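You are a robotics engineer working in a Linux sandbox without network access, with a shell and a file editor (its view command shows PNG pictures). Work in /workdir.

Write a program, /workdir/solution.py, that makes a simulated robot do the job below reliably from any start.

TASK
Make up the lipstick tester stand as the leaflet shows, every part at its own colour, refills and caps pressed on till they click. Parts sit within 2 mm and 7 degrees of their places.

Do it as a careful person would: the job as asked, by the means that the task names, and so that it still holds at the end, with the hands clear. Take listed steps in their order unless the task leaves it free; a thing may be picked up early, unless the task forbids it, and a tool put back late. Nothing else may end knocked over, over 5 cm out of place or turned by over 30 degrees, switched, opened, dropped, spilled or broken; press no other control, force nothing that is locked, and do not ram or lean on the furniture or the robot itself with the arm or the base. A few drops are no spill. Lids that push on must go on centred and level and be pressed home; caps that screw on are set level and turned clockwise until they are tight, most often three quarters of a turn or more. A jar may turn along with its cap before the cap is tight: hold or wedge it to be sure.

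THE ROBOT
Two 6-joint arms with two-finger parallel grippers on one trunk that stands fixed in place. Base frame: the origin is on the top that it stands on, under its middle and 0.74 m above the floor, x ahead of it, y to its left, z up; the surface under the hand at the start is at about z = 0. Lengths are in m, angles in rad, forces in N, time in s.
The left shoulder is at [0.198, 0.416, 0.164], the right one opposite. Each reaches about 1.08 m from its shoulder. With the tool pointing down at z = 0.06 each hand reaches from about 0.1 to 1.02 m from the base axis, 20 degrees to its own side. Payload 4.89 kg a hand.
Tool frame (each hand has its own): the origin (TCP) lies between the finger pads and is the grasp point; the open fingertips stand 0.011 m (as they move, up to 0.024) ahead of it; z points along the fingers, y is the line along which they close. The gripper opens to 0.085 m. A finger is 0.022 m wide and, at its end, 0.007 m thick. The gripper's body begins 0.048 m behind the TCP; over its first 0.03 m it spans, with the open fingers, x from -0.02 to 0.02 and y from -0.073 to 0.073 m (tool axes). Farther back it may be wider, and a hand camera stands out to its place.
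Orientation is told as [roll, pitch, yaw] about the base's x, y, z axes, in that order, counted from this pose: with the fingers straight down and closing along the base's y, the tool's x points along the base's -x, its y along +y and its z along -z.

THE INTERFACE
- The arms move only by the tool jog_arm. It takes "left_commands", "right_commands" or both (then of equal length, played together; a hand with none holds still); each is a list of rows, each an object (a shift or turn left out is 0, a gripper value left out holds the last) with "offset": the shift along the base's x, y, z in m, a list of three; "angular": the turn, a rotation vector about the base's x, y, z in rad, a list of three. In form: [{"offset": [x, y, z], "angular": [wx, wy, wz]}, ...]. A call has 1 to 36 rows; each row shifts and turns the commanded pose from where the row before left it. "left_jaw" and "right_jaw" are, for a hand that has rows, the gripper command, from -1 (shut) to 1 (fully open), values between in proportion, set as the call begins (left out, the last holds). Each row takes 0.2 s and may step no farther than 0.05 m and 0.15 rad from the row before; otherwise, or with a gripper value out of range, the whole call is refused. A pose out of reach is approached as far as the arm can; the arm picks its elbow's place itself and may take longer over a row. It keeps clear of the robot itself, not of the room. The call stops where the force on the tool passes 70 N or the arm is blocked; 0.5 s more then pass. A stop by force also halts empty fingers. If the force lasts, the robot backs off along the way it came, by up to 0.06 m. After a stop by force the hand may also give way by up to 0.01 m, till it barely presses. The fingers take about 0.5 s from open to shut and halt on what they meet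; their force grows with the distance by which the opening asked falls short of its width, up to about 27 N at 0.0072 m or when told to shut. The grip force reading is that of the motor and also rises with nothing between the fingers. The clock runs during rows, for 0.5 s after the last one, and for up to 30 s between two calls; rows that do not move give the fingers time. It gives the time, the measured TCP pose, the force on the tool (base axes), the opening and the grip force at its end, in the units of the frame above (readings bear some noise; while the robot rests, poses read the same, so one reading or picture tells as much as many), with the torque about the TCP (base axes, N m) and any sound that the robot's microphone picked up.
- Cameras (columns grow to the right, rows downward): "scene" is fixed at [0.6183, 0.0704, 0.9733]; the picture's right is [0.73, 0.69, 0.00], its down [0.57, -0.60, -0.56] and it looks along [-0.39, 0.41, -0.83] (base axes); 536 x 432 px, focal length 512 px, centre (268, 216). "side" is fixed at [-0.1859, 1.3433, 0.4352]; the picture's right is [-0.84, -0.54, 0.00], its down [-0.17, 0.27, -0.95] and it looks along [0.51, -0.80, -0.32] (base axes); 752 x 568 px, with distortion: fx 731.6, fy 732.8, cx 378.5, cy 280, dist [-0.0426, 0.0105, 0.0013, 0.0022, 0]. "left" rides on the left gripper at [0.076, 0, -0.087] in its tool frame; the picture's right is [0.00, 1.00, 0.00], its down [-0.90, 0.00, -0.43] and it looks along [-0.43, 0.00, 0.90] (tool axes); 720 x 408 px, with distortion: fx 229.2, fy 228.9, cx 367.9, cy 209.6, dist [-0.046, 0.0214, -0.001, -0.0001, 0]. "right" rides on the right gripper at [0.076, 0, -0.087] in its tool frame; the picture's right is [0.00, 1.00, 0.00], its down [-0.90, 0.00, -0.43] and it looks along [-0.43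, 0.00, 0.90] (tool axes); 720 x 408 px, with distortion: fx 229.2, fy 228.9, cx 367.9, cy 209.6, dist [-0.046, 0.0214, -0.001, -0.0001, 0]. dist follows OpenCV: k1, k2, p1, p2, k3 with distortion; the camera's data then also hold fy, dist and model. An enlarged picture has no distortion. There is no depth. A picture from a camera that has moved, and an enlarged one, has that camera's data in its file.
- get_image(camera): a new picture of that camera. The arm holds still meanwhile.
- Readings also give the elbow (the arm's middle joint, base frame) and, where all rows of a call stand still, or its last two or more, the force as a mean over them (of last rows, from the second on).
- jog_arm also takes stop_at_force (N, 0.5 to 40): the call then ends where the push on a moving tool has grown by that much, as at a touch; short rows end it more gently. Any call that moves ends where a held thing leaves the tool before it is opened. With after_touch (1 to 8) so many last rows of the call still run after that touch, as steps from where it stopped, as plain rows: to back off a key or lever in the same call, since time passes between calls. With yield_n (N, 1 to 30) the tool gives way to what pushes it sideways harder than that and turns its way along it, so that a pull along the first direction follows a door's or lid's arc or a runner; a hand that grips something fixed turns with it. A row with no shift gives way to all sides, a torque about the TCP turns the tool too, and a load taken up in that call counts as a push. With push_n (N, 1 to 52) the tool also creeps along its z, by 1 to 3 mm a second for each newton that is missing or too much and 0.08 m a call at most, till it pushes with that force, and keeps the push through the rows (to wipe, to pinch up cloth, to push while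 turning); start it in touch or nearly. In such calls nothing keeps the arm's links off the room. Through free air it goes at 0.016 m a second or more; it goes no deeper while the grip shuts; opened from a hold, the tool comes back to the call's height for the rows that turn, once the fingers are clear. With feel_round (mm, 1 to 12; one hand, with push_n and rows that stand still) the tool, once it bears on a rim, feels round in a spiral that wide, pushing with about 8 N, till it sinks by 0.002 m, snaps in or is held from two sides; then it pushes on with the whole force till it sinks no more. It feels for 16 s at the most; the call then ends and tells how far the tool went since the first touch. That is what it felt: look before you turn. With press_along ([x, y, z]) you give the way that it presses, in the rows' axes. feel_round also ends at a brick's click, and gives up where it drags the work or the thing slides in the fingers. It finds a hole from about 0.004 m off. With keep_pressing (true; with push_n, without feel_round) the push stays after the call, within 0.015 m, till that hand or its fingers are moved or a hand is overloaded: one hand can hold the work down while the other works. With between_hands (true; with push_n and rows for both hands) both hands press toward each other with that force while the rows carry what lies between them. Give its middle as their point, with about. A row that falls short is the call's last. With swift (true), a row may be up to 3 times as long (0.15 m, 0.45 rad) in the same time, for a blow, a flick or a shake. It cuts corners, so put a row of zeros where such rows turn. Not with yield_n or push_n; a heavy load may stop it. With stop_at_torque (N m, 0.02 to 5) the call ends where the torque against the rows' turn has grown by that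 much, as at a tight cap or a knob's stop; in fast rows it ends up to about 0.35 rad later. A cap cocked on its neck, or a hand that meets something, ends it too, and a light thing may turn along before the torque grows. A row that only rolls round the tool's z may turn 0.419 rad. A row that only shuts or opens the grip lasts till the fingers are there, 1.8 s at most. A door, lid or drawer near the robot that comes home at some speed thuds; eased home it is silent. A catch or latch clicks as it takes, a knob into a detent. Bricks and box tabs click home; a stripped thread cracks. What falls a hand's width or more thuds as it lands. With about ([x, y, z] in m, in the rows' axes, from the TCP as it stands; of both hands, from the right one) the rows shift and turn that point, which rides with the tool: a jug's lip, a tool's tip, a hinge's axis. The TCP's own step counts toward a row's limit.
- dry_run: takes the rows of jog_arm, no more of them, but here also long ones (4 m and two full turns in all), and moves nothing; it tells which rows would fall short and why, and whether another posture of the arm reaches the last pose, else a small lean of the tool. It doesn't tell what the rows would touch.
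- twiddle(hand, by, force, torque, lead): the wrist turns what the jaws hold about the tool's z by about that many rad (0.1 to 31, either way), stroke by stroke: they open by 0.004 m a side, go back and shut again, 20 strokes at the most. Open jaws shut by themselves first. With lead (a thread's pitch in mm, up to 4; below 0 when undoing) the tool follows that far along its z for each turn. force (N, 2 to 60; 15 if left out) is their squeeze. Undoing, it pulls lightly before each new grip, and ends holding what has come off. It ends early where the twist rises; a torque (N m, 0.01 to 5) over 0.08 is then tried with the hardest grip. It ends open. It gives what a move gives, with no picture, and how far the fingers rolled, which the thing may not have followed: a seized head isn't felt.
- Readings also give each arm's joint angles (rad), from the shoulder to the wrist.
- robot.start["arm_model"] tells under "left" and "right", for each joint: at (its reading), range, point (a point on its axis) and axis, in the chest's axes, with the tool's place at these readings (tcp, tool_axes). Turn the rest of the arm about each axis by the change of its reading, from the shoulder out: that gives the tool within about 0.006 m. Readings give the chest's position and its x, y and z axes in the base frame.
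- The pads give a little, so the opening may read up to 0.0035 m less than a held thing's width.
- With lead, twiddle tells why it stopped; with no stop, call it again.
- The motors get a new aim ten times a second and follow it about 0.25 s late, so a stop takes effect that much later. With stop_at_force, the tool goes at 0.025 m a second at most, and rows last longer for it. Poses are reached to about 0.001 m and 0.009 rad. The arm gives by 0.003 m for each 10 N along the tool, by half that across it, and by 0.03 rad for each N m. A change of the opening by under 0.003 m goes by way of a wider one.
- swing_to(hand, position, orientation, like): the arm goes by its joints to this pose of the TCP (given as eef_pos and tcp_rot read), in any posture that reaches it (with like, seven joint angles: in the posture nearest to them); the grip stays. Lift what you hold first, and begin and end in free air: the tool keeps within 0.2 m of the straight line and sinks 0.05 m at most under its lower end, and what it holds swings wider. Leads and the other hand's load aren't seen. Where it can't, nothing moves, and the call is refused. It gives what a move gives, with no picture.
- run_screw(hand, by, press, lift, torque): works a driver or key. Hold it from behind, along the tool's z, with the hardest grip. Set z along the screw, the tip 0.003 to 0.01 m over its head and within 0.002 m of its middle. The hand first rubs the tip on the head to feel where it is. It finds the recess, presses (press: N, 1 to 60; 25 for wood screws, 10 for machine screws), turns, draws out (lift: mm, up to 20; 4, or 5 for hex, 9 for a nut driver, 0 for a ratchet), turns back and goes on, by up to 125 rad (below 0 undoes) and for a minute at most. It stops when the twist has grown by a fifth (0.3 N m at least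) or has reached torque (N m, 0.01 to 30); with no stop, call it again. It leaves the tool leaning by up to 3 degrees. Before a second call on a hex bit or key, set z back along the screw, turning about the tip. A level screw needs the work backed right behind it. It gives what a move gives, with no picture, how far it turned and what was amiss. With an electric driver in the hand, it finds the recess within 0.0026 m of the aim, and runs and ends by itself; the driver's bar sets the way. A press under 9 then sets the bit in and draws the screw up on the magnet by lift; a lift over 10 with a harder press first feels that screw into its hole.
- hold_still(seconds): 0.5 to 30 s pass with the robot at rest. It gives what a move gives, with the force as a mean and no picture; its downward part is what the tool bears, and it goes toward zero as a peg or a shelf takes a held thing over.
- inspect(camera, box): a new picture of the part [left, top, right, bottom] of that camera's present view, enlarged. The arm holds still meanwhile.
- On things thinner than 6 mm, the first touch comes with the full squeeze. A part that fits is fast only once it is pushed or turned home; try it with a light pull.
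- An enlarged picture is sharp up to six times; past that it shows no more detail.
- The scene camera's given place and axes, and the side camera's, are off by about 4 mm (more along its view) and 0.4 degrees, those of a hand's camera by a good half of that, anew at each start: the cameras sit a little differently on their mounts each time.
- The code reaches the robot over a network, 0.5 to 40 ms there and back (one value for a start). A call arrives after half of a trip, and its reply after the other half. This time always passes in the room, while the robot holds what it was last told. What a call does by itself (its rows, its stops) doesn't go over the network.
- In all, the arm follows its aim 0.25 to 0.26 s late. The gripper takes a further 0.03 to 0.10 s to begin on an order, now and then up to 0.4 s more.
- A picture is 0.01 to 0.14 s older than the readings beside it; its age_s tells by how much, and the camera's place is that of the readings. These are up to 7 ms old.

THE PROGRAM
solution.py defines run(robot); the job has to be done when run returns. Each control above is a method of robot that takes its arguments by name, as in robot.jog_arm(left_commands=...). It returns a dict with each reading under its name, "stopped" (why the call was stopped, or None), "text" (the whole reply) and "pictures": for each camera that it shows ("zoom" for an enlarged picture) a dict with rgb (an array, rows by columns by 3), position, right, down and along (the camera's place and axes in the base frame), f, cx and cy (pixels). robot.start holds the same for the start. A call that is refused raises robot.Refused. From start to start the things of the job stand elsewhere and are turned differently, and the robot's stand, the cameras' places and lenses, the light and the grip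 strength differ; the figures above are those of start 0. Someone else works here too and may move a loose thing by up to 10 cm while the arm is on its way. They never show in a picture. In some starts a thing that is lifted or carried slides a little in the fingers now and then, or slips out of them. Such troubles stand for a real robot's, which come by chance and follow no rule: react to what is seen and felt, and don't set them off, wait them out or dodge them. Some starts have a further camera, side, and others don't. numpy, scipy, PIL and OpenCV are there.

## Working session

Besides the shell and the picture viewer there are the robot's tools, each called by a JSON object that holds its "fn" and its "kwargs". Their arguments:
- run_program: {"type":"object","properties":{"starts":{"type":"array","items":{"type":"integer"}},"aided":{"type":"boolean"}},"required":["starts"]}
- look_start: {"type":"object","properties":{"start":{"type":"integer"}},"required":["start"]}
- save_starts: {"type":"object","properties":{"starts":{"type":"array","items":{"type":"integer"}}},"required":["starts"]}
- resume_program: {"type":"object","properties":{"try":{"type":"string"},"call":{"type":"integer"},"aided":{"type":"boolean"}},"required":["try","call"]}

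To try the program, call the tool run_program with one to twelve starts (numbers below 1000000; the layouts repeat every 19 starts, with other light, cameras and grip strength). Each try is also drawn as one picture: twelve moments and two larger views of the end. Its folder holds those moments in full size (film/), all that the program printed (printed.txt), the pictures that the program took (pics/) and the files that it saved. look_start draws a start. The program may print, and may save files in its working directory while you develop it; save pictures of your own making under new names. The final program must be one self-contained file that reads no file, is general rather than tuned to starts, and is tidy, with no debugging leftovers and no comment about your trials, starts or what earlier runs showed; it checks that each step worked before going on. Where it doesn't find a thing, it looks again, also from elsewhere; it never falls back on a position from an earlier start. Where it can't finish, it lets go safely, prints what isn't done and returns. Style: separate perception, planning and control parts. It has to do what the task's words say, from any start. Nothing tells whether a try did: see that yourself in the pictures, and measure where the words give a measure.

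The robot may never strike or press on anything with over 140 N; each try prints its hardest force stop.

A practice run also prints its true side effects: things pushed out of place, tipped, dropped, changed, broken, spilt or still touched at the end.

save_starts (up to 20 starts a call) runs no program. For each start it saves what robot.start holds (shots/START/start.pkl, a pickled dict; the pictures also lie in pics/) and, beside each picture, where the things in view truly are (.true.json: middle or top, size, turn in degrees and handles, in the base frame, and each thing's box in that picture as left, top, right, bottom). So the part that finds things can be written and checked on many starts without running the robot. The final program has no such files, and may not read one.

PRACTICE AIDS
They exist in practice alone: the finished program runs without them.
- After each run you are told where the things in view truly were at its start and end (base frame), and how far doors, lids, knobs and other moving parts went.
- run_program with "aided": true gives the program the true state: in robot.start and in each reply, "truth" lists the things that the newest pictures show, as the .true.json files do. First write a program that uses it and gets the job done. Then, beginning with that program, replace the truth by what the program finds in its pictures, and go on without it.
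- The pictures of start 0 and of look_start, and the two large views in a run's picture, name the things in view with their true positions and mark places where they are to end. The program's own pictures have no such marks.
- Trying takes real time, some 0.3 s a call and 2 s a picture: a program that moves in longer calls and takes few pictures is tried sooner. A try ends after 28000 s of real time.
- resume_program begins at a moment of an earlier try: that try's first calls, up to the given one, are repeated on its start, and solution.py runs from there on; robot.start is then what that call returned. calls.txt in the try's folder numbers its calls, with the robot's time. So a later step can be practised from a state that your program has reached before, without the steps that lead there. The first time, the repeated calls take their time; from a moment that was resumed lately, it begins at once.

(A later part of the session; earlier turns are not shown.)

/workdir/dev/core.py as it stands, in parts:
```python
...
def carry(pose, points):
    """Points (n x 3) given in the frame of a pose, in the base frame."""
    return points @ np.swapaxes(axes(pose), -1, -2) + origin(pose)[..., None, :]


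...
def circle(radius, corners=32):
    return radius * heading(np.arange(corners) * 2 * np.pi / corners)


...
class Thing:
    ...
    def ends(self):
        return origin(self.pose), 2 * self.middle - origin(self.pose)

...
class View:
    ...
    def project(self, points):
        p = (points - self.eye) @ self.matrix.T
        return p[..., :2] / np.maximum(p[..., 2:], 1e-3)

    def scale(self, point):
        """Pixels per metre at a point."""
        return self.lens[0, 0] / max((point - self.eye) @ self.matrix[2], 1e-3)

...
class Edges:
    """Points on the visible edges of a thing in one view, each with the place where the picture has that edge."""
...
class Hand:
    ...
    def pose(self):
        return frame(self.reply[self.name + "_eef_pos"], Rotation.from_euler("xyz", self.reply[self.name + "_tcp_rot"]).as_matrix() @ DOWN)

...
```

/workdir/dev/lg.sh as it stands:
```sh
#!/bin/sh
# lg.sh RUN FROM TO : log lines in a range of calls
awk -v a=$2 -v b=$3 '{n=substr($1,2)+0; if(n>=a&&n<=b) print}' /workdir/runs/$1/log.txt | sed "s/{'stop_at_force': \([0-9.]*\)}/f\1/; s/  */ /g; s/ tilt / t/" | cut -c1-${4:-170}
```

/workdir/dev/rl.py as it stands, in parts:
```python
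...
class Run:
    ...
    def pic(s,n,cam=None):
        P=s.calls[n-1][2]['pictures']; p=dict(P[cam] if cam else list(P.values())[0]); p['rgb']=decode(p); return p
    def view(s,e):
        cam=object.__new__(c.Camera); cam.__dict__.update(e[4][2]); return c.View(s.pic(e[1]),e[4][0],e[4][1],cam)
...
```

```bash
cd /workdir && sh dev/lg.sh 026_start128 303 340 200; ls runs/026_start128 runs/026_start128/film; tail -30 runs/026_start128/printed.txt
```

```text
#303 506s see_stand stand s0.98 d(-0.2 -0.0 0.0) a(0.0 0.0 0.0) err (0.4 0.0 0.0) t0/0
#303 506s see_seated 1 red cap s0.81 d(-0.5 -0.2 0.3) a(0.0 0.0 0.0) err (-0.2 -0.1 0.3) t0/0
#303 506s bring_home [('sign', '')]
#303 506s transfer c0.9 lean -10 doubt 0.0 direct True
#306 510s see_loose sign s0.98 d(0.3 -0.1 0.0) a(0.0 0.0 0.4) err (0.6 1.4 0.0) t0/0
#308 514s jog f4 (374.1 381.5 111.9) F (-0.5 1.2 0.1) w21.5 
#309 515s jog f4 (374.7 383.3 104.5) F (0.3 0.5 0.9) w21.5 
#311 516s see_gripped sign s0.91 d(0.3 1.2 -0.4) a(0.0 0.0 0.0) err (0.7 2.5 -0.4) t0/0
#312 519s line_up 
#314 522s see_held sign s0.81 d(-0.1 -0.6 0.0) a(-0.2 0.0 -0.0) err (-0.1 1.4 0.0) t0/0
#314 522s see_stand stand s0.85 d(-0.1 -0.1 0.0) a(0.0 0.0 0.0) err (0.3 -0.1 0.0) t0/0
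#316 528s jog f4 (325.2 625.3 134.0) F (0.6 0.3 -0.3) w3.8 
#317 528s see_held sign s0.85 d(0.0 0.2 0.0) a(0.1 -0.0 0.0) err (0.0 1.6 0.1) t0/0
#317 528s see_stand same
#318 529s press_home 
#319 532s jog f5 (325.9 624.5 124.9) F (-0.6 -0.7 0.2) w3.8 STOP 8 touch 
#319 532s release 
#323 535s see_stand stand s0.82 d(-0.3 0.1 0.0) a(0.0 0.0 0.0) err (0.0 -0.0 0.0) t0/0
#323 535s see_seated 1 None
#323 535s stand_views 
#329 549s see_stand stand s0.94 d(0.2 0.1 0.0) a(0.0 0.0 -0.1) err (0.2 0.1 0.0) t0/0
#329 549s see_stand same
#329 549s see_stand stand s0.96 d(0.1 0.4 0.0) a(0.0 0.0 -0.1) err (0.1 0.4 0.0) t0/0
#329 549s see_seated 3 sign s0.53 d(0.9 0.5 0.7) a(-0.2 -1.0 0.0) err (0.6 2.7 -6.3) t1/6
#329 549s review 
#329 549s stand_views 
#335 560s see_stand stand s0.98 d(-0.1 -0.0 0.0) a(0.0 0.0 -0.1) err (0.1 0.3 0.0) t0/0
#335 560s see_stand same
#335 560s see_stand stand s0.93 d(0.5 0.0 0.0) a(0.0 0.0 -0.0) err (0.7 0.4 0.0) t0/0
#335 560s see_seated 3 orange cap s0.69 d(0.0 0.5 0.8) a(0.0 0.0 0.0) err (0.3 -0.5 0.8) t0/0
#335 560s see_seated 3 pink cap s0.71 d(0.9 0.4 0.5) a(0.0 0.0 0.0) err (0.3 0.1 0.5) t0/0
#335 560s see_seated 3 purple cap s0.75 d(-0.3 0.1 0.5) a(0.0 0.0 0.0) err (0.3 -0.6 0.5) t0/0
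#335 560s see_seated 3 red cap s0.70 d(-0.5 -0.3 0.5) a(0.0 0.0 0.0) err (-0.3 0.1 0.5) t0/0
#335 560s see_seated 3 sign s0.59 d(0.4 -0.8 0.9) a(-0.1 -0.7 -0.0) err (0.0 1.4 -6.1) t1/6
#335 560s end cpu 41 rss 228
runs/026_start128:
calls.txt
film
film.png
log.txt
maps.pkl
pics
printed.txt
rec.pkl
solution.py

runs/026_start128/film:
00_0s.png
01_24s.png
02_53s.png
03_81s.png
04_113s.png
05_145s.png
06_192s.png
07_241s.png
08_305s.png
09_381s.png
10_476s.png
11_560s.png
#40 60s TROUBLE the part is not where it was
#129 220s feel_round 
#231 391s feel_round 
#253 425s feel_round 
The tester stand is made up.
#335 560s end cpu 41 rss 228
```

```bash
cd /workdir && cat > dev/t2.py <<'E'
import sys; sys.path.insert(0,'/workdir/dev')
from rl import *
R=Run('026_start128')
for n in range(310,324):
    nm,k,r=R.calls[n-1]
    print(n,nm,{a:(len(b) if 'commands' in a else b) for a,b in k.items()},np.round(r.get('left_eef_pos',[0]),4),r.get('left_tcp_rot'),r.get('left_force'),r.get('left_torque'),r.get('left_gripper_width'),r.get('heard'),r.get('stopped'))
    for t in r.get('truth') or []:
        if 'sign' in t['name'] and n in (311,314,317,323): print('   ',t)
ims=[R.pic(n)['rgb'] for n in (317,323,325,327,329,335)]
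ims=[cv2.resize(i,(540,306)) for i in ims]
cv2.imwrite('/workdir/v/a.png',np.vstack([np.hstack(ims[:2]),np.hstack(ims[2:4]),np.hstack(ims[4:])])[...,::-1])
E
OMP_NUM_THREADS=1 python3 dev/t2.py
```

```text
310 jog_arm {'left_commands': 2, 'left_jaw': -1.0} [0.3747 0.3832 0.1046] [0.0, -0.176, 1.339] [-0.1, 0.5, -0.3] [-0.03, 0.03, 0.01] 0.0038 None None
311 inspect {'camera': 'left', 'box': [116, 74, 619, 359]} [0] None None None None None None
    {'name': 'cream header sign', 'centre': [0.375, 0.385, 0.055], 'size': [0.14, 0.004, 0.1], 'yaw': -103.0, 'tilt': 0, 'foot_top_z': [0.005, 0.105]}
    {'name': 'slotted sign holder', 'centre': [0.375, 0.385, 0.009], 'size': [0.156, 0.044, 0.018], 'yaw': -103.0, 'tilt': 0, 'foot_top_z': [0.0, 0.018]}
312 jog_arm {'left_commands': 7} [0.375  0.3841 0.1351] [0.0, -0.176, 1.339] [-0.8, 0.1, -0.9] [-0.02, 0.03, -0.05] 0.0038 None None
313 jog_arm {'left_commands': 15} [0.3273 0.6246 0.214 ] [0.0, -0.175, 1.402] [0.2, 0.4, -1.3] [0.03, -0.04, 0.03] 0.0038 None None
314 inspect {'camera': 'left', 'box': [141, 63, 664, 359]} [0] None None None None None None
    {'name': 'cream header sign', 'centre': [0.328, 0.627, 0.164], 'size': [0.14, 0.004, 0.1], 'yaw': -100.0, 'tilt': 0, 'foot_top_z': [0.114, 0.214]}
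    {'name': 'slotted sign holder', 'centre': [0.375, 0.385, 0.009], 'size': [0.156, 0.044, 0.018], 'yaw': -103.0, 'tilt': 0, 'foot_top_z': [0.0, 0.018]}
315 jog_arm {'left_commands': 1} [0.3273 0.6244 0.214 ] [0.0, -0.175, 1.402] [0.4, -1.2, -1.4] [-0.03, 0.0, 0.01] 0.0038 None None
316 jog_arm {'left_commands': 17, 'stop_at_force': 4} [0.3252 0.6253 0.134 ] [-0.002, -0.181, 1.402] [0.6, 0.3, -0.3] [0.03, 0.02, -0.05] 0.0038 None None
317 inspect {'camera': 'left', 'box': [166, 74, 668, 359]} [0] None None None None None None
    {'name': 'cream header sign', 'centre': [0.326, 0.628, 0.084], 'size': [0.14, 0.004, 0.1], 'yaw': -100.0, 'tilt': 0, 'foot_top_z': [0.034, 0.135]}
    {'name': 'slotted sign holder', 'centre': [0.375, 0.385, 0.009], 'size': [0.156, 0.044, 0.018], 'yaw': -103.0, 'tilt': 0, 'foot_top_z': [0.0, 0.018]}
318 jog_arm {'left_commands': 3} [0.3256 0.6243 0.1299] [0.0, -0.173, 1.401] [0.9, -0.4, -0.6] [-0.03, 0.0, -0.01] 0.0038 None None
319 jog_arm {'left_commands': 26, 'stop_at_force': 5} [0.3259 0.6245 0.1249] [-0.002, -0.173, 1.401] [-0.6, -0.7, 0.2] [-0.14, 0.04, -0.03] 0.0038 None stopped in row 8 (left hand): the force on the tool changed by as much as was asked; the commanded pose now lies on the row's line, as far along as the tool got
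320 jog_arm {'left_commands': 2, 'left_jaw': -0.6941176470588235} [0.3254 0.6235 0.125 ] [-0.002, -0.173, 1.401] [0.7, 0.2, 0.0] [0.0, 0.02, -0.02] 0.0127 None None
321 jog_arm {'left_commands': 4} [0.3253 0.6244 0.1407] [-0.002, -0.173, 1.401] [-0.8, 0.6, -0.2] [0.02, 0.01, -0.01] 0.0127 None None
322 jog_arm {'left_commands': 2} [0.3264 0.6228 0.1762] [-0.002, -0.173, 1.401] [-0.2, 0.1, 0.3] [0.02, -0.01, -0.07] 0.0127 None None
323 inspect {'camera': 'left', 'box': [218, 67, 602, 285]} [0] None None None None None None
    {'name': 'cream header sign', 'centre': [0.327, 0.627, 0.069], 'size': [0.14, 0.004, 0.1], 'yaw': -100.0, 'tilt': 6, 'foot_top_z': [0.012, 0.126]}
    {'name': 'slotted sign holder', 'centre': [0.375, 0.385, 0.009], 'size': [0.156, 0.044, 0.018], 'yaw': -103.0, 'tilt': 0, 'foot_top_z': [0.0, 0.018]}
```

View /workdir/v/a.png

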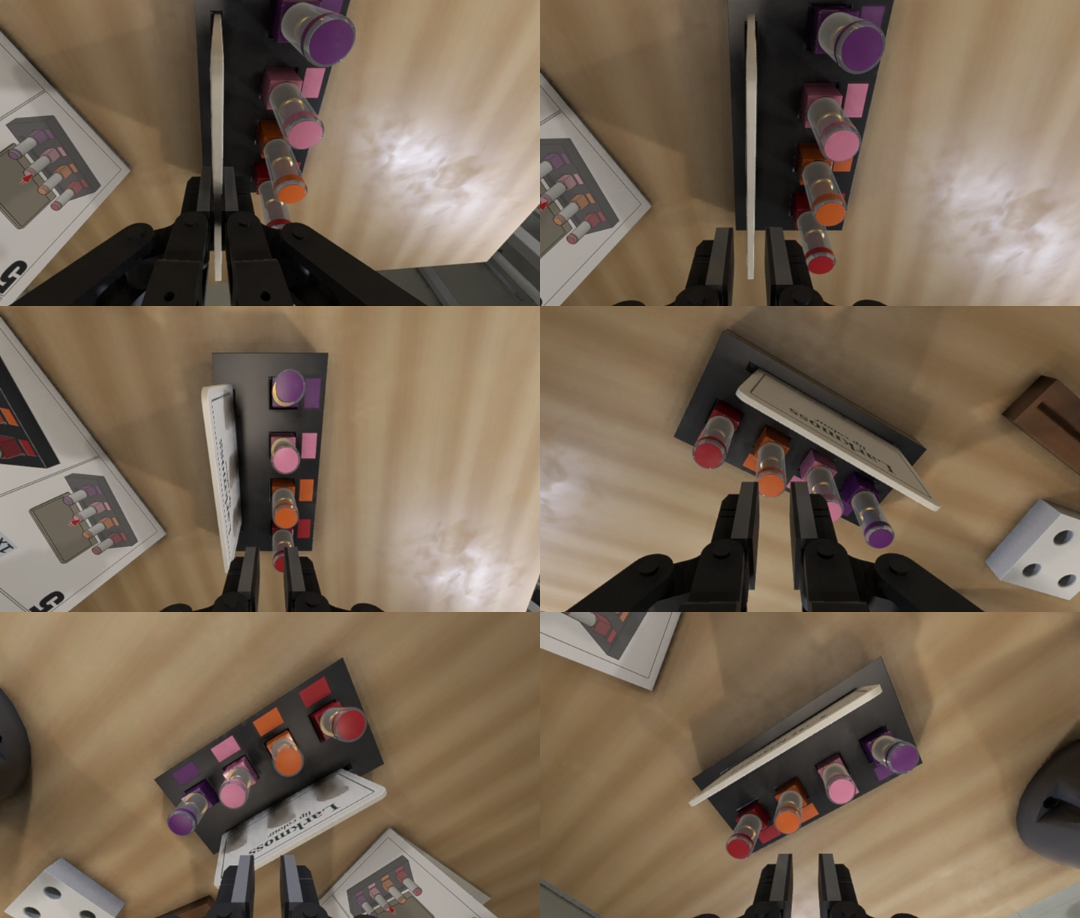

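```bash
cd /workdir && cat > dev/t3.py <<'E'
import sys,os; sys.path.insert(0,'/workdir/dev')
from rl import *
rows=[]
for d in sorted(glob.glob('/workdir/runs/02[1-6]_*')):
    name=os.path.basename(d)
    if not os.path.exists(d+'/rec.pkl'): continue
    try: R=Run(name)
    except Exception as e: print(name,e); continue
    def along(e):
        T=e[5].get('cream header sign'); r=e[3]
        if r is None or T is None: return None
        return 1e3*(r.middle-T['centre'])@r.pose[:3,0]*np.sign(r.pose[:3,0]@e[4][0][:3,0])
    out=[]
    for e in R.events:
        if e[0] in('see_loose','see_gripped','see_held') and e[2][0].kind=='sign':
            a=along(e); out.append('%s%d:%s'%(e[0][4],e[1],'-' if a is None else '%.1f'%a)); last=e[1]
    if not out: continue
    st=[ '%.0f'%(1e3*r['left_eef_pos'][2]) for nm,k,r in R.calls[last-1:last+6] if nm=='jog_arm' and (k.get('stop_at_force') or 0)>=5]
    print(name[:3],name[9:],' '.join(out[-5:]),'stops',st)
E
OMP_NUM_THREADS=1 python3 dev/t3.py; cat src/d_fine.py | sed -n 1,150p
```

```text
021 11 h96:-0.3 h99:0.3 stops ['113']
024 110 l440:-1.3 g445:-0.7 h448:-0.3 h451:-0.3 g471:1.6 stops ['114']
024 111 l288:-1.3 g293:-1.1 h296:0.2 h299:-0.4 g319:-0.0 stops ['113']
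024 114 g414:-1.8 h417:-0.3 h420:-0.4 g440:-2.0 g458:-0.4 stops ['113']
024 116 l308:-0.9 g313:0.1 h316:0.2 h319:-0.1 g339:1.3 stops ['112']
024 117 l302:-0.8 g307:-2.6 h310:-2.7 h313:-2.1 g333:-0.5 stops ['112']
025 118 l294:-0.7 g299:-0.6 h302:-0.5 h305:0.3 stops ['112']
025 119 l292:-1.0 g297:-0.0 h300:0.2 h303:0.5 stops ['112']
025 121 l307:-1.1 g312:-2.0 h315:-1.0 h318:-0.3 stops ['120']
025 122 l333:-1.8 g338:-2.1 h341:-1.2 h344:-1.3 stops ['112']
025 123 l295:-1.8 g300:-2.4 h303:-0.4 h306:-0.1 stops ['112']
025 124 h309:-1.7 h311:-1.1 h314:0.1 h316:0.6 h319:0.5 stops ['111']
025 125 l331:-2.0 g336:-2.4 h339:-0.5 h342:-0.6 stops ['114', '112']
025 126 l332:-0.8 g337:-0.2 h340:-0.3 h343:-0.3 stops ['112']
025 127 l361:-1.4 g366:0.7 h369:0.8 h372:0.6 stops ['111']
026 128 l306:-1.5 g311:-2.6 h314:-1.4 h317:-1.6 stops ['125']
026 129 l317:-1.4 g322:-0.6 h325:-0.3 h328:0.5 stops ['112']
026 130 l312:-1.2 g317:-2.0 h320:-1.7 h322:-1.8 h325:-2.0 stops ['123']
026 131 l320:-1.8 g325:-0.4 h328:0.4 h331:-0.2 stops ['112']
026 133 l311:-0.7 g316:0.4 h319:-0.1 h322:0.4 stops ['124']
026 134 l330:-0.7 g335:-0.1 stops []
026 135 l301:-1.0 g306:-0.3 h309:-0.1 h312:-0.1 stops ['112']
026 136 l300:-0.7 g305:-1.3 h308:-0.8 h311:-0.1 stops ['112']
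026 139 l316:-1.2 g321:-0.2 h324:0.0 h327:0.4 stops ['112']


FAINTEST_BORE, CLOSE_SCALE = 0.19, 1500


class Edges:
    """Points on the visible edges of a thing in one view, each with the place where the picture has that edge."""

    def __init__(self, thing, view, reach, others=()):
        self.view = view
        eye = carry(np.linalg.inv(thing.pose), view.eye[None])[0]
        points, ways, inward, paints = [], [], [], []
        for solid in OUTLINES[thing.kind]:
            for start, end, into in solid.edges(eye):
                count = int(np.clip(norm(end - start) / 0.0015, 12 if thing.kind == "sign" and start[1] != end[1] else 1, 24))
                for share in (np.arange(count) + 1) / (count + 1):
                    points.append(start + share * (end - start))
                    ways.append(unit(end - start))
                    inward.append(into)
                    paints.append((solid.side or solid.ends).replace("colour", thing.colour))
        points, ways, inward, paints = map(np.array, (points, ways, inward, paints))
        places = carry(thing.pose, points)
        pixels = view.project(places)
        keep = view.unhidden(places, others, 0.001) & (places[:, 2] > -0.003)
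        for solid in SHAPES[thing.kind] if thing.kind == "refill" else ():
            keep &= ~solid.hides(eye, points, -0.0002)
        if thing.kind == "refill":
            keep &= points[:, 2] < 0.054
        self.points, self.paints, pixels, places = points[keep], paints[keep], pixels[keep], places[keep]
        self.ways = ways[keep]
        way, into = (view.project(places + 1e-4 * v[keep] @ axes(thing.pose).T) - pixels for v in (ways, inward))
        self.normals = unit(way)[:, ::-1] * (1, -1)
        self.normals *= np.where(dot(self.normals, into) > 0, -1, 1)[:, None]
        self.scale = view.scale(thing.middle)
        self.search(pixels, unit(way), norm(into) > 0, max(reach * self.scale, 1.5))

    def search(self, pixels, ways, sided, reach):
        """Looks along each normal for the strongest step that has the right paint on its inner side."""
        steps = np.arange(-np.ceil(reach) - 3, np.ceil(reach) + 3.1, 0.5)
        line = pixels[:, None] + steps[:, None] * self.normals[:, None]

        def along_normals(image):
            strips = [cv2.remap(image, np.float32(line + side * ways[:, None]), None, cv2.INTER_LINEAR,
                                borderMode=cv2.BORDER_REPLICATE) for side in (-1.5, 0, 1.5)] if len(line) else [line[..., 0]]
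            return np.mean(strips, 0)
        slope = ndimage.gaussian_filter1d(np.atleast_3d(along_normals(self.view.balanced())), 1.5, axis=1, order=1)
        strength = 2 * norm(slope)
        liking = np.ones_like(strength)
        for paint in set(self.paints[sided]) & {*COLOURS, "any", "pale"}:
            rows = sided & (self.paints == paint)
            cover = along_normals(self.view[paint])[rows]
            liking[rows, 5:-5] = 0.1 + np.clip(cover[:, :-10] - cover[:, 10:], 0, 1)
        peaks = (strength >= np.roll(strength, 1, 1)) & (strength >= np.roll(strength, -1, 1)) & (abs(steps) <= reach)
        merit = peaks * np.sqrt(strength) * liking * np.exp(-(steps / reach) ** 2)
        rows, best = np.arange(len(pixels)), np.clip(merit.argmax(1), 1, len(steps) - 2)
        before, here, after = (strength[rows, best + k] for k in (-1, 0, 1))
        offsets = steps[best] + 0.25 * np.clip((after - before) / np.maximum(2 * here - before - after, 1e-6), -1, 1)
        self.targets = pixels + offsets[:, None] * self.normals
        self.trust = np.where(np.isin(self.paints, ("gold", "clear")), 0.4, 1.0)
        self.weights = self.trust * ramp(here, 0.008, 0.03) * np.minimum(liking[rows, best] + 0.1, 1) * (merit[rows, best] > 0)

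    def errors(self, pose):
        """Distances from the thing's edges at this pose to those found, in units of their likely error."""
        return dot(self.view.project(carry(pose, self.points)) - self.targets, self.normals) / (0.3 + 0.00012 * self.scale)


def solve(errors, weights, count, priors):
    """Robust least squares for a few unknowns near zero, each held loosely by its prior spread."""
    x = np.zeros(count)
    base = errors(x)
    slope = np.array([errors(0.1 * step) - base for step in np.eye(count)]) / 0.1
    for softness in (6, 4, 2.5, 1.5, 1.5, 1.5):
        w = weights / (1 + ((base + x @ slope) / softness) ** 2)
        x = -np.linalg.solve((slope * w) @ slope.T + np.diag(np.broadcast_to(priors, count) ** -2.0), (slope * w) @ base)
    return x


def fit_edges(thing, views, free, others=(), reaches=(0.002, 0.0012, 0.0007), stiffness=0.0):
    """Moves a thing until its edges lie on those in the views; its score is the share of them that do.

    A stiffness, one for each freedom, holds it near to where it began.
    """
    moved = 0.0
    for reach in reaches:
        found = [Edges(thing, view, reach, others) for view in views]
        moves = freedoms(thing, free) if isinstance(free, str) else free

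        def errors(x):
            return np.concatenate([edges.errors(nudged(thing, x @ moves)) for edges in found] + [0.1 * (moved + x)])
        weights = np.concatenate([edges.weights for edges in found])
        step = solve(errors, np.r_[weights, 100 * np.broadcast_to(stiffness, len(moves))], len(moves), 2.0)
        score = (weights * (abs(errors(step)[:len(weights)]) < 2)).sum() / (sum(edges.trust.sum() for edges in found) + 3)
        thing, moved = replace(thing, pose=nudged(thing, step @ moves), score=float(score)), moved + step
    return thing


def calibrate(camera, stand, views, others=()):
    """Finds the camera's true seat on the hand from views of the stand at rest; gives the stand's pose too."""
    for reach in (0.005, 0.003, 0.002, 0.001, 0.001):
        found = [Edges(stand, view, reach, others) for view in views]
        moves, offset, twist = freedoms(stand, "xyw"), camera.offset, camera.twist

        def errors(x):
            camera.offset, camera.twist = offset + 0.001 * x[3:6], twist + 0.002 * x[6:]
            pose = nudged(stand, x[:3] @ moves)
            seat = np.r_[(camera.offset - camera.told) / 0.002, camera.twist / 0.004]
            return np.concatenate([edges.errors(pose) for edges in found] + [seat])
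        step = solve(errors, np.concatenate([edges.weights for edges in found] + [np.full(6, 8.0)]), 9, 10.0)
        errors(step)
        stand = replace(stand, pose=nudged(stand, step[:3] @ moves))
    return stand


def find_rack(views):
    """The white rack for refills, if there is one."""
    sight = sum(TABLE_GRID.warp(v, v["open"], HEIGHT["rack"]) for v in views)
    white = np.float32(sum(TABLE_GRID.warp(v, v["pale"] * v["open"], HEIGHT["rack"]) for v in views) / np.maximum(sight, 2))
    spot = cv2.blur(white, (25, 25)) - 1.5 * cv2.blur(white, (61, 61))
    peaks = np.argwhere((spot == ndimage.maximum_filter(spot, 31)) & (spot > 0.15))
    racks = []
    for peak in sorted(peaks, key=lambda p: -spot[tuple(p)])[:4]:
        centre = TABLE_GRID.point(*peak)
        near = best_views(views, centre)
        for yaw in np.radians([0, 30, 60]) if len(near) > 1 else ():
            rough = fit_shape(Thing("rack", "", standing(centre, yaw)), near, "xyw", (0.008, 0.008, 0.005, 0.004, 0.002, 0.002, 0.0))
            rack = fit_edges(rough, near[:3], "xyw", reaches=(0.005, 0.003, 0.002))
            if rack.score > 0.3 and max(Window(view, rack).table_round(rack) for view in near) > 0.3:
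                racks.append(replace(rack, score=(rough.score + rack.score) / 2))
    return max((rack for rack in racks if rack.score > 0.4), key=lambda rack: rack.score, default=None)


def floors(point, supports):
    """The heights at which a thing may rest at this place."""
    found, covered = [], False
    for support in supports:
        inside = carry(np.linalg.inv(support.pose), point[None])[0, :2]
        beyond = (abs(inside) - SHAPES[support.kind][0].ring[0, :2]).max()
        found += [HEIGHT[support.kind]] * int(beyond < 0) + [RACK_FLOOR] * int(support.kind == "rack" and beyond < 0.015)
        found += [WELL_FLOOR] * int(support.kind == "stand" and any(norm(inside - (slot_x(k), WELL_Y)) < 0.012 for k in range(4)))
        covered |= beyond < -0.012
    return found if covered else found + [0.0]


def settled(refill, eye, supports):
    """A refill moved along the line of sight until it rests on the nearest surface, flat if it is nearly so."""
    lowest = refill.corners[:, 2].min()
    floor = min(floors(refill.middle, supports), key=lambda floor: abs(floor - lowest))
    if abs(floor - lowest) > 0.008:
        return refill
    if abs(refill.tilt - FLAT_REFILL) < 0.22:
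```

```bash
cd /workdir && cat > dev/t4.py <<'E'
import sys,os; sys.path.insert(0,'/workdir/dev')
from rl import *
tiles=[]
for spec in sys.argv[1:]:
    name,n=spec.split(':'); R=Run(name); n=int(n)
    e=[e for e in R.events if e[1]==n and e[0] in('see_loose','see_gripped','see_held')][0]
    v=R.view(e); s=e[3]; img=R.pic(n)['rgb']
    E=c.Edges(s,v,0.002)
    col=[]
    for sx in (1,-1):
        sx*=np.sign(s.pose[:3,0]@v.tool[:3,0])
        p=v.project(c.carry(s.pose,np.array([[sx*0.068,0,0.095]])))[0]
        k=6; h=30
        M=np.array([[k,0,-k*(p[0]-h*0.6)],[0,k,-k*(p[1]-h)]],float)
        t=cv2.warpAffine(img,M,(int(2*h*k*0.6),2*h*k),flags=cv2.INTER_CUBIC)
        for q,g,w in zip(v.project(c.carry(s.pose,E.points)),E.targets,E.weights):
            cv2.circle(t,tuple(np.int32(M@np.r_[q,1])),1,(255,0,0),-1)
            if w>0.2: cv2.circle(t,tuple(np.int32(M@np.r_[g,1])),1,(0,255,0),-1)
        col.append(t)
    print(spec,img.shape,'scale px/mm',v.scale(s.ends[1])/1e3)
    tiles.append(np.vstack(col))
cv2.imwrite('/workdir/v/a.png',np.hstack(tiles)[...,::-1])
E
OMP_NUM_THREADS=1 python3 dev/t4.py 026_start128:311 026_start128:317 026_start130:325 024_start117:313 026_start135:312
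```

```text
026_start128:311 (411, 720, 3) scale px/mm 2.830352426255718
026_start128:317 (411, 720, 3) scale px/mm 2.856018372492264
026_start130:325 (411, 720, 3) scale px/mm 2.7057216017665087
024_start117:313 (411, 720, 3) scale px/mm 2.837686441556611
026_start135:312 (411, 720, 3) scale px/mm 2.9718582543441956
```

View /workdir/v/a.png

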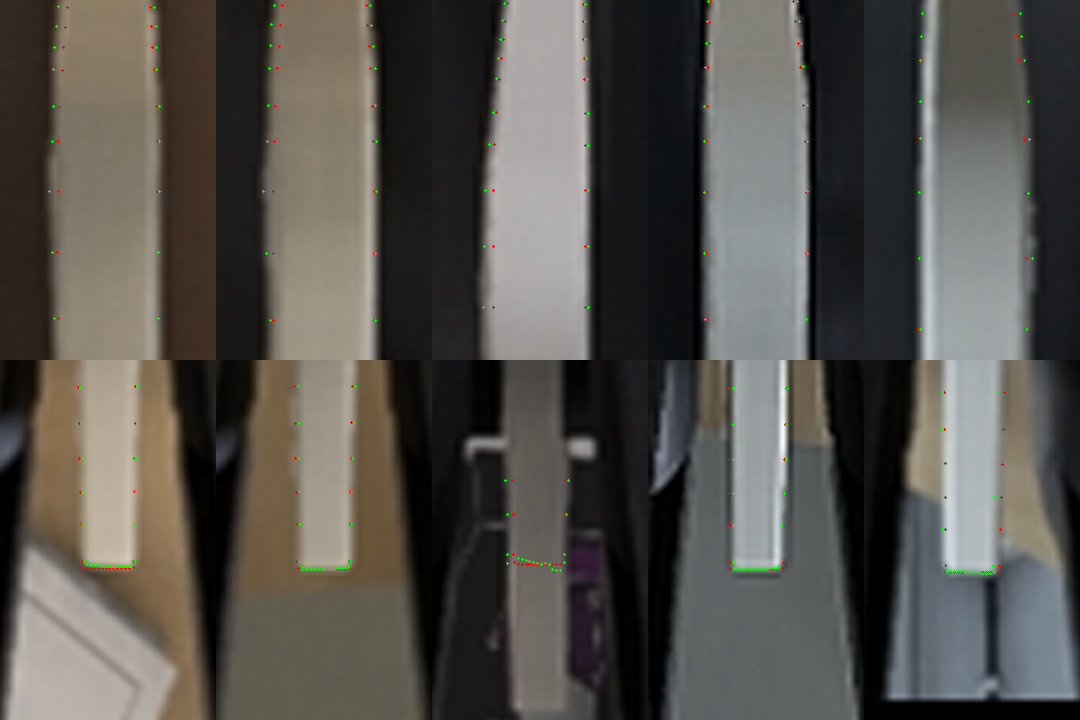

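```bash
cd /workdir && sed -i 's/np.array(\[\[sx\*0.068,0,0.095\]\])/np.array([[sx*0.07,0,0.0]])/; s/for sx in (1,-1)/for sx in (1,)/' dev/t4.py && OMP_NUM_THREADS=1 python3 dev/t4.py 026_start128:314 026_start128:317 026_start130:325 024_start117:313 026_start135:312 025_start122:344
```

```text
026_start128:314 (411, 720, 3) scale px/mm 2.7411877590006757
026_start128:317 (411, 720, 3) scale px/mm 2.856018372492264
026_start130:325 (411, 720, 3) scale px/mm 2.7057216017665087
024_start117:313 (411, 720, 3) scale px/mm 2.837686441556611
026_start135:312 (411, 720, 3) scale px/mm 2.9718582543441956
025_start122:344 (411, 720, 3) scale px/mm 2.8131205171979725
```

View /workdir/v/a.png

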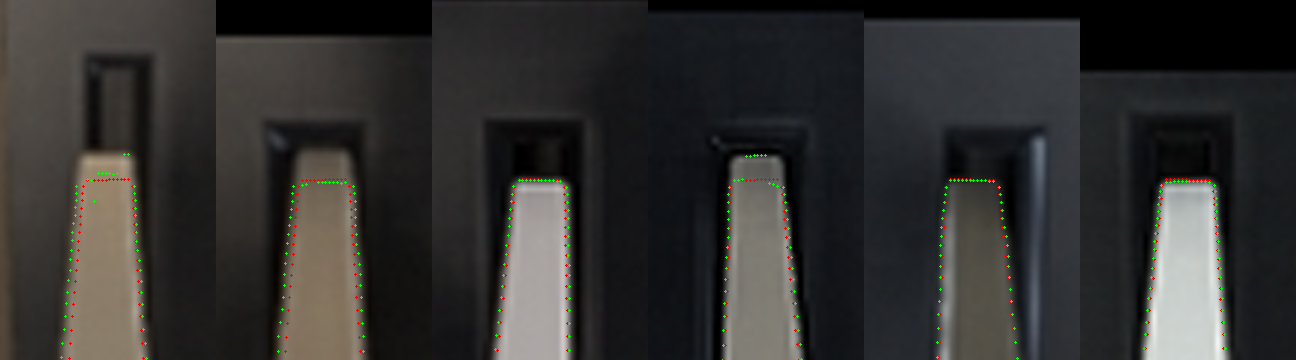

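```bash
cd /workdir && sed -n 150,316p src/d_fine.py; grep -n "def posture" -A14 src/*.py; grep -n "def freedoms" -A22 src/c_see.py; cat dev/ed.py
```

```text
    if abs(refill.tilt - FLAT_REFILL) < 0.22:
        way = np.sin(FLAT_REFILL) * unit(refill.pose[:3, 2] * (1, 1, 0)) + np.cos(FLAT_REFILL) * Z
        refill = replace(refill, pose=along(refill.middle - HEIGHT["refill"] / 2 * way, way))
    sight = refill.middle - eye
    return replace(refill, pose=shifted(refill.pose, sight * (floor - refill.corners[:, 2].min()) / sight[2]))


def bore_contrast(case, views, others=()):
    """How much darker the darkest of a case's mouth is than its rim, in the views that face it."""
    points = carry(case.pose, np.r_[circle(0.003, 8), circle(0.006, 12), circle(0.0088, 12), square(0.0085, 0.0085)] + 0.0355 * Z)
    contrasts = []
    for view in views:
        if unit(view.eye - case.middle) @ case.pose[:3, 2] > 0.3 and view.unhidden(points, others, 0.001).all():
            light = view.sample("light", points)
            contrasts.append(1 - np.percentile(light[:20], 15) / max(np.percentile(light[20:], 60), 0.025))
    return np.mean(contrasts) if contrasts else FAINTEST_BORE


def mouth_found(part, views, others=()):
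    """A part as it is; a case turned end for end if the views show that its mouth is at the other end."""
    if part.kind != "case":
        return part
    return max(part, turned_over(part), key=lambda case: bore_contrast(case, views, others))


def body_way(point, views, paint, reach, tilts, floor):
    """The direction from a part's foot to its coloured end, read from the paint of its body, and how sure that is."""
    tilts, headings = np.meshgrid(np.radians(tilts), np.radians(np.arange(0, 360, 12)))
    ways = (np.sin(tilts)[..., None] * heading(headings) + np.cos(tilts)[..., None] * Z).reshape(-1, 3)
    share = np.mean([v.sample(paint, point - ways[:, None] * np.linspace(0.014, reach, 6)[:, None]).mean(1) for v in views], 0)
    share *= point[2] - reach * ways[:, 2] > floor - 0.003
    return ways[share.argmax()], share.max()


def guesses(colour, point, views, floor):
    """The cases and caps that a spot of colour may belong to."""
    foot, height = point * (1, 1, 0) + floor * Z, point[2] - floor
    found = []
    if 0.008 < height < 0.036:
        found += [Thing("case", colour, standing(foot, yaw)) for yaw in np.radians([0, 30, 60])]
    if 0.003 < height < 0.02:
        found += [Thing("case", colour, along(foot + 0.011 * Z - 0.018 * way, way)) for way in heading(np.radians([0, 45, 90, 135]))]
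    if 0.034 < height < 0.06:
        found.append(Thing("cap", colour, standing(foot)))
    if -0.004 < height < 0.022:
        way, share = body_way(point, views, "grey", 0.04, [90], floor)
        found += [Thing("cap", colour, along(foot + 0.0105 * Z - 0.045 * way, way))] * int(share > 0.3)
    if -0.004 < height < 0.012:
        found.append(turned_over(Thing("cap", colour, standing(foot))))
    return found


def posture(part):
    """The freedoms that a loose part has in the way that it stands, lies or leans."""
    upright, level = abs(part.pose[2, 2]) > 1 - 1e-9, abs(part.pose[2, 2]) < 1e-9
    if part.kind == "refill" and not (upright and origin(part.pose)[2] < 0.004) and abs(part.tilt - FLAT_REFILL) > 1e-6:
        return "xyzt"
    if part.kind == "sign" and not upright:
        return ""
    if part.kind in ("case", "cap") and not upright and not level:
        return "xy"
    return "xy" if part.kind in ("cap", "refill") and upright else "xyw"


def turned_over(part):
    return replace(part, pose=part.pose @ frame(HEIGHT[part.kind] * Z, DOWN))


def colour_share(part, views):
    """How much of the colour that the views show on a part's painted end is its own."""
    end = SHAPES[part.kind][-1].points
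    points = carry(part.pose, (end + end.mean(0)) / 2)
    amounts = {colour: sum(v.sample(colour, points).sum() for v in views) for colour in COLOURS}
    return amounts[part.colour] / (sum(amounts.values()) + 1e-3)


def recognise(guess, views, supports):
    """Fits a guess to the views and scores it by its colours and by its edges.

    A leaning refill scores less; so does, from afar, a case or cap that is not upright or shows no bore.
    """
    part = fit_shape(guess, views, "xyzt" if guess.kind == "refill" else posture(guess))
    if part.score < 0.2:
        return part
    shape_score = part.score
    if part.kind == "refill" and part.tilt < 0.35:
        floor = min(floors(part.middle, supports), key=lambda floor: abs(floor - origin(part.pose)[2]))
        part = replace(part, pose=standing(part.middle * (1, 1, 0) + floor * Z))
    part = fit_edges(part, views[:3], posture(part), reaches=(0.003, 0.002))
    part = settled(part, views[0].eye, supports) if part.kind == "refill" else mouth_found(part, views)
    score = (shape_score + part.score) / 2 * ramp(colour_share(part, views), 0.1, 0.6)
    if part.kind == "refill":
        score *= 1 if part.tilt < 0.15 or abs(part.tilt - FLAT_REFILL) < 0.01 else 0.85
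    elif views[0].scale(part.middle) < CLOSE_SCALE:
        score *= 1 if part.tilt < 0.3 else 0.8
        score *= 0.5 + 0.5 * ramp(bore_contrast(part, views), 0.2, 0.5) if part.kind == "case" else 1
    return replace(part, score=float(score))


def leaning(kind, colour, point, views):
    """A case or cap that may lean in any way, fitted round a spot of its colour in close views."""
    turns = Rotation.random(250 if kind == "case" else 120, random_state=0).as_matrix()
    reach, free = (HEIGHT[kind] / 2, "xyzts") if kind == "case" else (HEIGHT[kind] - 0.002, "xyzt")
    fits = [Thing(kind, colour, frame(point - reach * way[:, 2], way)) for way in turns]
    fits = [part for part in fits if part.corners[:, 2].min() > -0.008]
    windows = [Window(view, Thing(kind, colour, standing(point - reach * Z)), 0.03) for view in views]
    fits.sort(key=lambda part: sum(norm(window.mismatch(kind, part.pose, 0.002)) ** 2 for window in windows))
    fits = sorted((fit_shape(part, views, free, (0.003, 0.002, 0.001)) for part in fits[:12]), key=lambda part: -part.score)
    for rough in (fit_shape(part, views, free, (0.001, 0.001, 0.0, 0.0)) for part in fits[:3] if part.score > 0.15):
        part = mouth_found(fit_edges(rough, views, free, reaches=(0.003, 0.002, 0.002)), views)
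        handicap = 0.035 if kind == "case" and abs(np.sin(2 * part.tilt)) > 0.5 else 0.1
        if part.corners[:, 2].min() > -0.002:
            yield replace(part, score=(rough.score + part.score) / 2 * ramp(colour_share(part, views), 0.1, 0.6) - handicap)


def spare_spots(views, colour, known):
    """The spots of one colour that belong to none of the known things, each with the nearest views of it."""
    for point, seen_in in colour_spots(views, colour):
        if not any(thing.contains(point, 0.004) for thing in known):
            nearest = best_views(views, point, 4)
            if max(COLOURS, key=lambda name: sum(v.sample(name, point + circle(0.002, 6)).sum() for v in nearest)) == colour:
                yield point, seen_in[:5]


def candidates(views, fixtures, supports):
    """All that may be a loose case, refill or cap in the views."""
    swatches = [carry(fixtures[0].pose, square(0.013, 0.008, slot_x(k), SWATCH_Y) + STAND_TOP * Z) for k in range(4)]
    for colour in COLOURS:
        for point, near in spare_spots(views, colour, fixtures):
            heights = set(floors(point, supports))
            for floor in heights - {RACK_FLOOR}:
                for guess in guesses(colour, point, near, floor):
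                    if floor or max(Window(view, guess).table_round(guess) for view in near) > 0.3:
                        yield recognise(guess, near, supports)
            for floor in heights | {0.0}:
                way, share = body_way(point, near, "gold", 0.046, [0, 20, 45, 65, 80, 95], floor)
                if floor == RACK_FLOOR and abs(point[2] - floor - 0.05) < 0.015:
                    yield recognise(Thing("refill", colour, standing(point * (1, 1, 0) + floor * Z)), near, supports)
                elif share > 0.25:
                    yield recognise(Thing("refill", colour, along(point - 0.05 * way, way)), near, supports)
            if near[0].scale(point) > CLOSE_SCALE:
                yield from leaning("case", colour, point, [view.without(swatches) for view in near])
                yield from leaning("cap", colour, point, near)


def shown_whole(part, views):
    return sum(view.unhidden(part.corners, (), 0).all() for view in views) > 1


def find_parts(views, scene):
    """The loose cases, refills and caps that the views show: at most one of each sort, and one in each place."""
    def merit(part):
        known = scene.loose.get(part.key)
        expected = bool(known) and norm(known.middle - part.middle) < 0.008
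        rejected = sum(other.key == part.key and norm(np.subtract(other.ends, part.ends)).max() < 0.015 for other in scene.rejected)
        return max(part.score - 0.2 + 0.1 * expected - 0.15 * rejected, 0) ** 2

    parts = [part for part in candidates(views, scene.fixtures(), scene.supports()) if part.score > 0.25 and part.key not in scene.seated]
    keys, places, best = sorted({part.key for part in parts}), [], {}
    for part in sorted(parts, key=lambda part: -part.score):
        place = next((k for k, other in enumerate(places) if segment_distance(part.middle, *other.ends) < 0.016), len(places))
        places += [part] * (place == len(places))
        best.setdefault((place, keys.index(part.key)), part)
    merits = np.zeros((len(places), len(keys)))
    for cell, part in best.items():
        merits[cell] = merit(part)
    return [best[cell] for cell in zip(*linear_sum_assignment(merits, maximize=True)) if merits[cell] > 0]
src/d_fine.py:202:def posture(part):
src/d_fine.py-203-    """The freedoms that a loose part has in the way that it stands, lies or leans."""
src/d_fine.py-204-    upright, level = abs(part.pose[2, 2]) > 1 - 1e-9, abs(part.pose[2, 2]) < 1e-9
src/d_fine.py-205-    if part.kind == "refill" and not (upright and origin(part.pose)[2] < 0.004) and abs(part.tilt - FLAT_REFILL) > 1e-6:
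src/d_fine.py-206-        return "xyzt"
src/d_fine.py-207-    if part.kind == "sign" and not upright:
src/d_fine.py-208-        return ""
src/d_fine.py-209-    if part.kind in ("case", "cap") and not upright and not level:
src/d_fine.py-210-        return "xy"
src/d_fine.py-211-    return "xy" if part.kind in ("cap", "refill") and upright else "xyw"
src/d_fine.py-212-
src/d_fine.py-213-
src/d_fine.py-214-def turned_over(part):
src/d_fine.py-215-    return replace(part, pose=part.pose @ frame(HEIGHT[part.kind] * Z, DOWN))
src/d_fine.py-216-
218:def freedoms(thing, names):
219-    """Unit moves of about a millimetre: along x, y and z, round the upright (w), the thing's two tilts (t) and its spin (s)."""
220-    arm = 0.07 if thing.kind in ("sign", "stand", "rack") else 0.025
221-    moves = {"x": [np.r_[X, 0 * X]], "y": [np.r_[Y, 0 * X]], "z": [np.r_[Z, 0 * X]],
222-             "w": [np.r_[0 * X, Z / arm]], "t": [np.r_[0 * X, thing.pose[:3, k] / arm] for k in (0, 1)],
223-             "s": [np.r_[0 * X, thing.pose[:3, 2] / (arm / 2)]]}
224-    return 0.001 * np.array([move for name in names for move in moves[name]])
225-
226-
227-def fit_shape(thing, views, free, blurs=(0.004, 0.002, 0.001, 0.0, 0.0)):
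228-    """Moves a thing until its drawn shape covers what the views show; also scores the match."""
229-    windows = [Window(view, thing) for view in views]
230-    for blur in blurs:
231-        moves = freedoms(thing, free) if isinstance(free, str) else free
232-        errors = np.array([np.concatenate([w.mismatch(thing.kind, nudged(thing, move), blur) for w in windows])
233-                           for move in [0 * moves[0], *(0.3 * moves)]])
234-        slope = (errors[1:] - errors[0]) / 0.3
235-        square = slope @ slope.T
236-        step = -np.linalg.solve(square + (0.01 * np.trace(square) / len(moves) + 1e-6) * np.eye(len(moves)), slope @ errors[0])
237-        thing = replace(thing, pose=nudged(thing, np.clip(1.3 * step, -4, 4) @ moves))
238-    scores = sorted((w.likeness(thing) for w in windows), reverse=True)
239-    return replace(thing, score=float(np.mean(scores[:max(2, len(scores) - 2)])))
240-
import re
def sub(f,a,b):
    f='/workdir/src/'+f; s=open(f).read(); assert s.count(a)==1,(f,s.count(a),a); open(f,'w').write(s.replace(a,b))
def block(f,start,end,new):
    """Replaces from the text `start` up to (not including) the text `end` (None: end of file)."""
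    f='/workdir/src/'+f; s=open(f).read(); assert s.count(start)==1,(f,s.count(start),start); i=s.index(start); j=len(s) if end is None else s.index(end,i+1)
    open(f,'w').write(s[:i]+new+s[j:])
```

```bash
cd /workdir && sed -n 1,175p src/c_see.py
```

```text
# ======================================================================================
# Perception
# ======================================================================================

WOOD = np.exp([0.17, 0.0, -0.29])


def ramp(x, start, end):
    return np.clip((x - start) / (end - start), 0, 1)


def band(x, low, high, soft):
    return ramp(x, low - soft, low + soft) * ramp(x, high + soft, high - soft)


class Camera:
    """The hand camera: its seat on the tool and its colour balance, both learnt from its pictures."""

    def __init__(self, picture, tool):
        self.told = self.offset = given_axes(picture).T @ (picture["position"] - origin(tool))
        self.mount, self.twist = axes(tool).T @ given_axes(picture), np.zeros(3)
        self.gain = np.ones(3, np.float32) / 120

    def balance(self, views):
        """Scales the channels so that the wooden table gets one fixed colour."""
        pixels = np.concatenate([v.rgb[:v.rgb.shape[0] // 2:3, ::3].reshape(-1, 3) for v in views]) + 1.0
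        warmth = np.log(pixels[:, 0] / pixels[:, 2])
        wood = (warmth > 0.2) & (pixels.sum(1) > 150)
        for _ in range(3):
            wood = (abs(warmth - np.median(warmth[wood])) < 0.12) & (pixels.sum(1) > 150)
        self.gain = np.float32(WOOD / np.median(pixels[wood] / pixels[wood, 1:2], 0) / np.median(pixels[wood, 1]))


def given_axes(picture):
    u, _, v = np.linalg.svd(np.array([picture["right"], picture["down"], picture["along"]]).T)
    return u @ v


class View:
    """A picture of the hand camera, free of distortion, with soft maps of what each pixel shows."""

    def __init__(self, picture, tool, opening, camera, arm=()):
        self.tool, self.opening, self.camera, self.arm, self.given = tool, opening, camera, arm, given_axes(picture)
        self.lens = np.array([[picture["f"], 0, picture["cx"]], [0, picture.get("fy", picture["f"]), picture["cy"]], [0, 0, 1]])
        self.rgb, self.maps, self.found = np.ascontiguousarray(picture["rgb"]), {}, {}
        if "dist" in picture:
            self.rgb = cv2.undistort(self.rgb, self.lens, np.array(picture["dist"], float))
        self.size = np.array(self.rgb.shape[1::-1])

    @property
    def eye(self):
        return origin(self.tool) + self.given @ self.camera.offset

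    @property
    def matrix(self):
        """Takes a point, counted from the eye, to homogeneous pixels."""
        return self.lens @ (self.given @ cv2.Rodrigues(self.camera.twist)[0]).T

    def project(self, points):
        p = (points - self.eye) @ self.matrix.T
        return p[..., :2] / np.maximum(p[..., 2:], 1e-3)

    def scale(self, point):
        """Pixels per metre at a point."""
        return self.lens[0, 0] / max((point - self.eye) @ self.matrix[2], 1e-3)

    def faces(self, points):
        return ((points - self.eye) @ self.matrix[2]).min() > 0.01

    def rays(self, pixels):
        return unit(np.c_[pixels, np.ones(len(pixels))] @ np.linalg.inv(self.matrix).T)

    def on_level(self, pixels, height):
        rays = self.rays(pixels)
        return self.eye + rays * ((height - self.eye[2]) / np.minimum(rays[:, 2], -1e-3))[:, None]

    def sample(self, name, points):
        """A map's values at points of the room; 0 outside the picture."""
        pixels = self.project(points)
        return ndimage.map_coordinates(self.bytes(name), [pixels[..., 1], pixels[..., 0]], np.float32, order=1) / 255

    def behind_hand(self, points):
        to_tool = np.linalg.inv(self.tool)
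        eye, points = carry(to_tool, self.eye[None])[0], carry(to_tool, points)
        return np.any([solid.hides(eye, points, 0.001) for solid in hand_solids(self.opening)[1:]], 0)

    def unhidden(self, points, others, margin):
        """Which points are in the picture, with neither the hand nor one of some things before them."""
        hidden = np.any([self.behind_hand(points)] + [other.hides(self.eye, points, margin) for other in others], 0)
        return ~hidden & (abs(self.project(points) - self.size / 2) < self.size / 2 - 4).all(1)

    def shows(self, point):
        """Whether a point is in the picture, with neither the hand nor the arm before it."""
        sight = np.linspace(self.eye, point, 20)
        return ((point - self.eye) @ self.matrix[2] > 0.05 and self.sample("open", point[None])[0] > 0.5
                and all(segment_distance(sight, a, b).min() > 0.75 * radius for a, b, radius in self.arm))

    def balanced(self):
        return cv2.GaussianBlur(np.float32(self.rgb), (0, 0), 0.6) * self.camera.gain

    def bytes(self, name):
        if not self.maps:
            self.maps = {name: np.uint8(255 * np.clip(values, 0, 1) + 0.5) for name, values in self.make_maps()}
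        return self.maps[name]

    def __getitem__(self, name):
        return self.bytes(name) * np.float32(1 / 255)

    def make_maps(self):
        """For each pixel: how clear of the hand it is, how light, and how like each paint."""
        mask = np.ones(self.rgb.shape[:2], np.float32)
        for solid in hand_solids(self.opening):
            corners = carry(self.tool, solid.points)
            if self.faces(corners):
                cv2.fillConvexPoly(mask, cv2.convexHull(np.int32(self.project(corners))), 0)
        r, g, b = cv2.split(self.balanced())
        total = r + g + b + 0.1
        hue, strength, light = np.degrees(np.arctan2(b - g, r - g)), np.hypot(b - g, r - g) / total, total / 3
        colours = {
            "red": band(hue, -14, 7, 2) * ramp(strength, 0.17, 0.26),
            "orange": band(hue, -38, -15, 2) * ramp(strength, 0.16, 0.22),
            "pink": band(hue, -2, 26, 3) * band(strength - 0.1 * ramp(hue, 6, 10) * ramp(strength, 0.2, 0.3), 0.09, 0.27, 0.025),
            "purple": band(hue, 27, 80, 3) * ramp(strength, 0.06, 0.11)}
        yield from colours.items()
        yield "any", np.max(list(colours.values()), 0)
        yield "open", mask
        yield "light", light / 2
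        yield "gold", band(hue, -75, -40, 2) * ramp(strength, 0.15, 0.19)
        yield "table", band(hue, -68, -42, 3) * band(strength, 0.075, 0.15, 0.012) * ramp(light, 0.25, 0.35)
        yield "grey", ramp(strength, 0.085, 0.06)
        yield "pale", ramp(strength, 0.08, 0.06) * ramp(light, 0.5, 0.7)
        yield "brown", band(hue, -44, -12, 3) * band(strength, 0.055, 0.18, 0.015) * ramp(light, 0.75, 0.6)

    def without(self, outlines):
        """A copy in which the pixels within some outlines in the room tell nothing."""
        view, mask = copy.copy(self), np.ones_like(self.bytes("open"))
        for points in filter(self.faces, outlines):
            cv2.fillConvexPoly(mask, cv2.convexHull(np.int32(self.project(points))), 0)
        view.maps = {name: values if name == "light" else values * mask for name, values in self.maps.items()}
        return view

    def patches(self, colour):
        """The middle pixels of the patches of one colour."""
        if colour not in self.found:
            zoom = max(1, round(self.lens[0, 0] / 230))
            mask = cv2.morphologyEx(np.uint8(self[colour] > 0.5), cv2.MORPH_CLOSE, np.ones((2 * zoom - 1,) * 2, np.uint8))
            _, _, stats, middles = cv2.connectedComponentsWithStats(cv2.morphologyEx(mask, cv2.MORPH_OPEN, np.ones((3, 3), np.uint8)))
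            self.found[colour] = middles[1:][stats[1:, 4] >= 12 * zoom ** 2]
        return self.found[colour]


class Window:
    """The part of a view round one thing, in which its shape is drawn and held against the picture."""

    def __init__(self, view, thing, margin=0.008):
        self.view, self.scale = view, view.scale(thing.middle)
        pixels = view.project(thing.corners)
        low = np.clip(pixels.min(0) - margin * self.scale, 0, view.size - 2).astype(int)
        high = np.clip(pixels.max(0) + margin * self.scale, low + 2, view.size).astype(int)
        self.step = max(1.0, np.sqrt(np.prod(high - low)) / 45)
        count = np.maximum((high - low) / self.step, 1).astype(int)
        xs, ys = (a + (np.arange(n) + 0.5) * (b - a) / n - 0.5 for a, b, n in zip(low, high, count))
        self.pixels = np.stack(np.meshgrid(xs, ys), -1).reshape(-1, 2)

        def cut(name):
            part = np.float32(view.bytes(name)[low[1]:high[1], low[0]:high[0]]) / 255
            return cv2.resize(part, count.tolist(), interpolation=cv2.INTER_AREA).ravel()
        self.table, self.open = cut("table"), cut("open")
        self.seen = {s.side: cut(thing.colour if s.side == "colour" else s.side) for s in SHAPES[thing.kind] if s.side != "clear"}
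        self.weight = np.sqrt(np.clip(sum(self.seen.values()) + self.table, 0.2 * self.open, 1))

    def outside(self, points):
        """Signed distance of each pixel from the outline of a convex solid, in pixels."""
```

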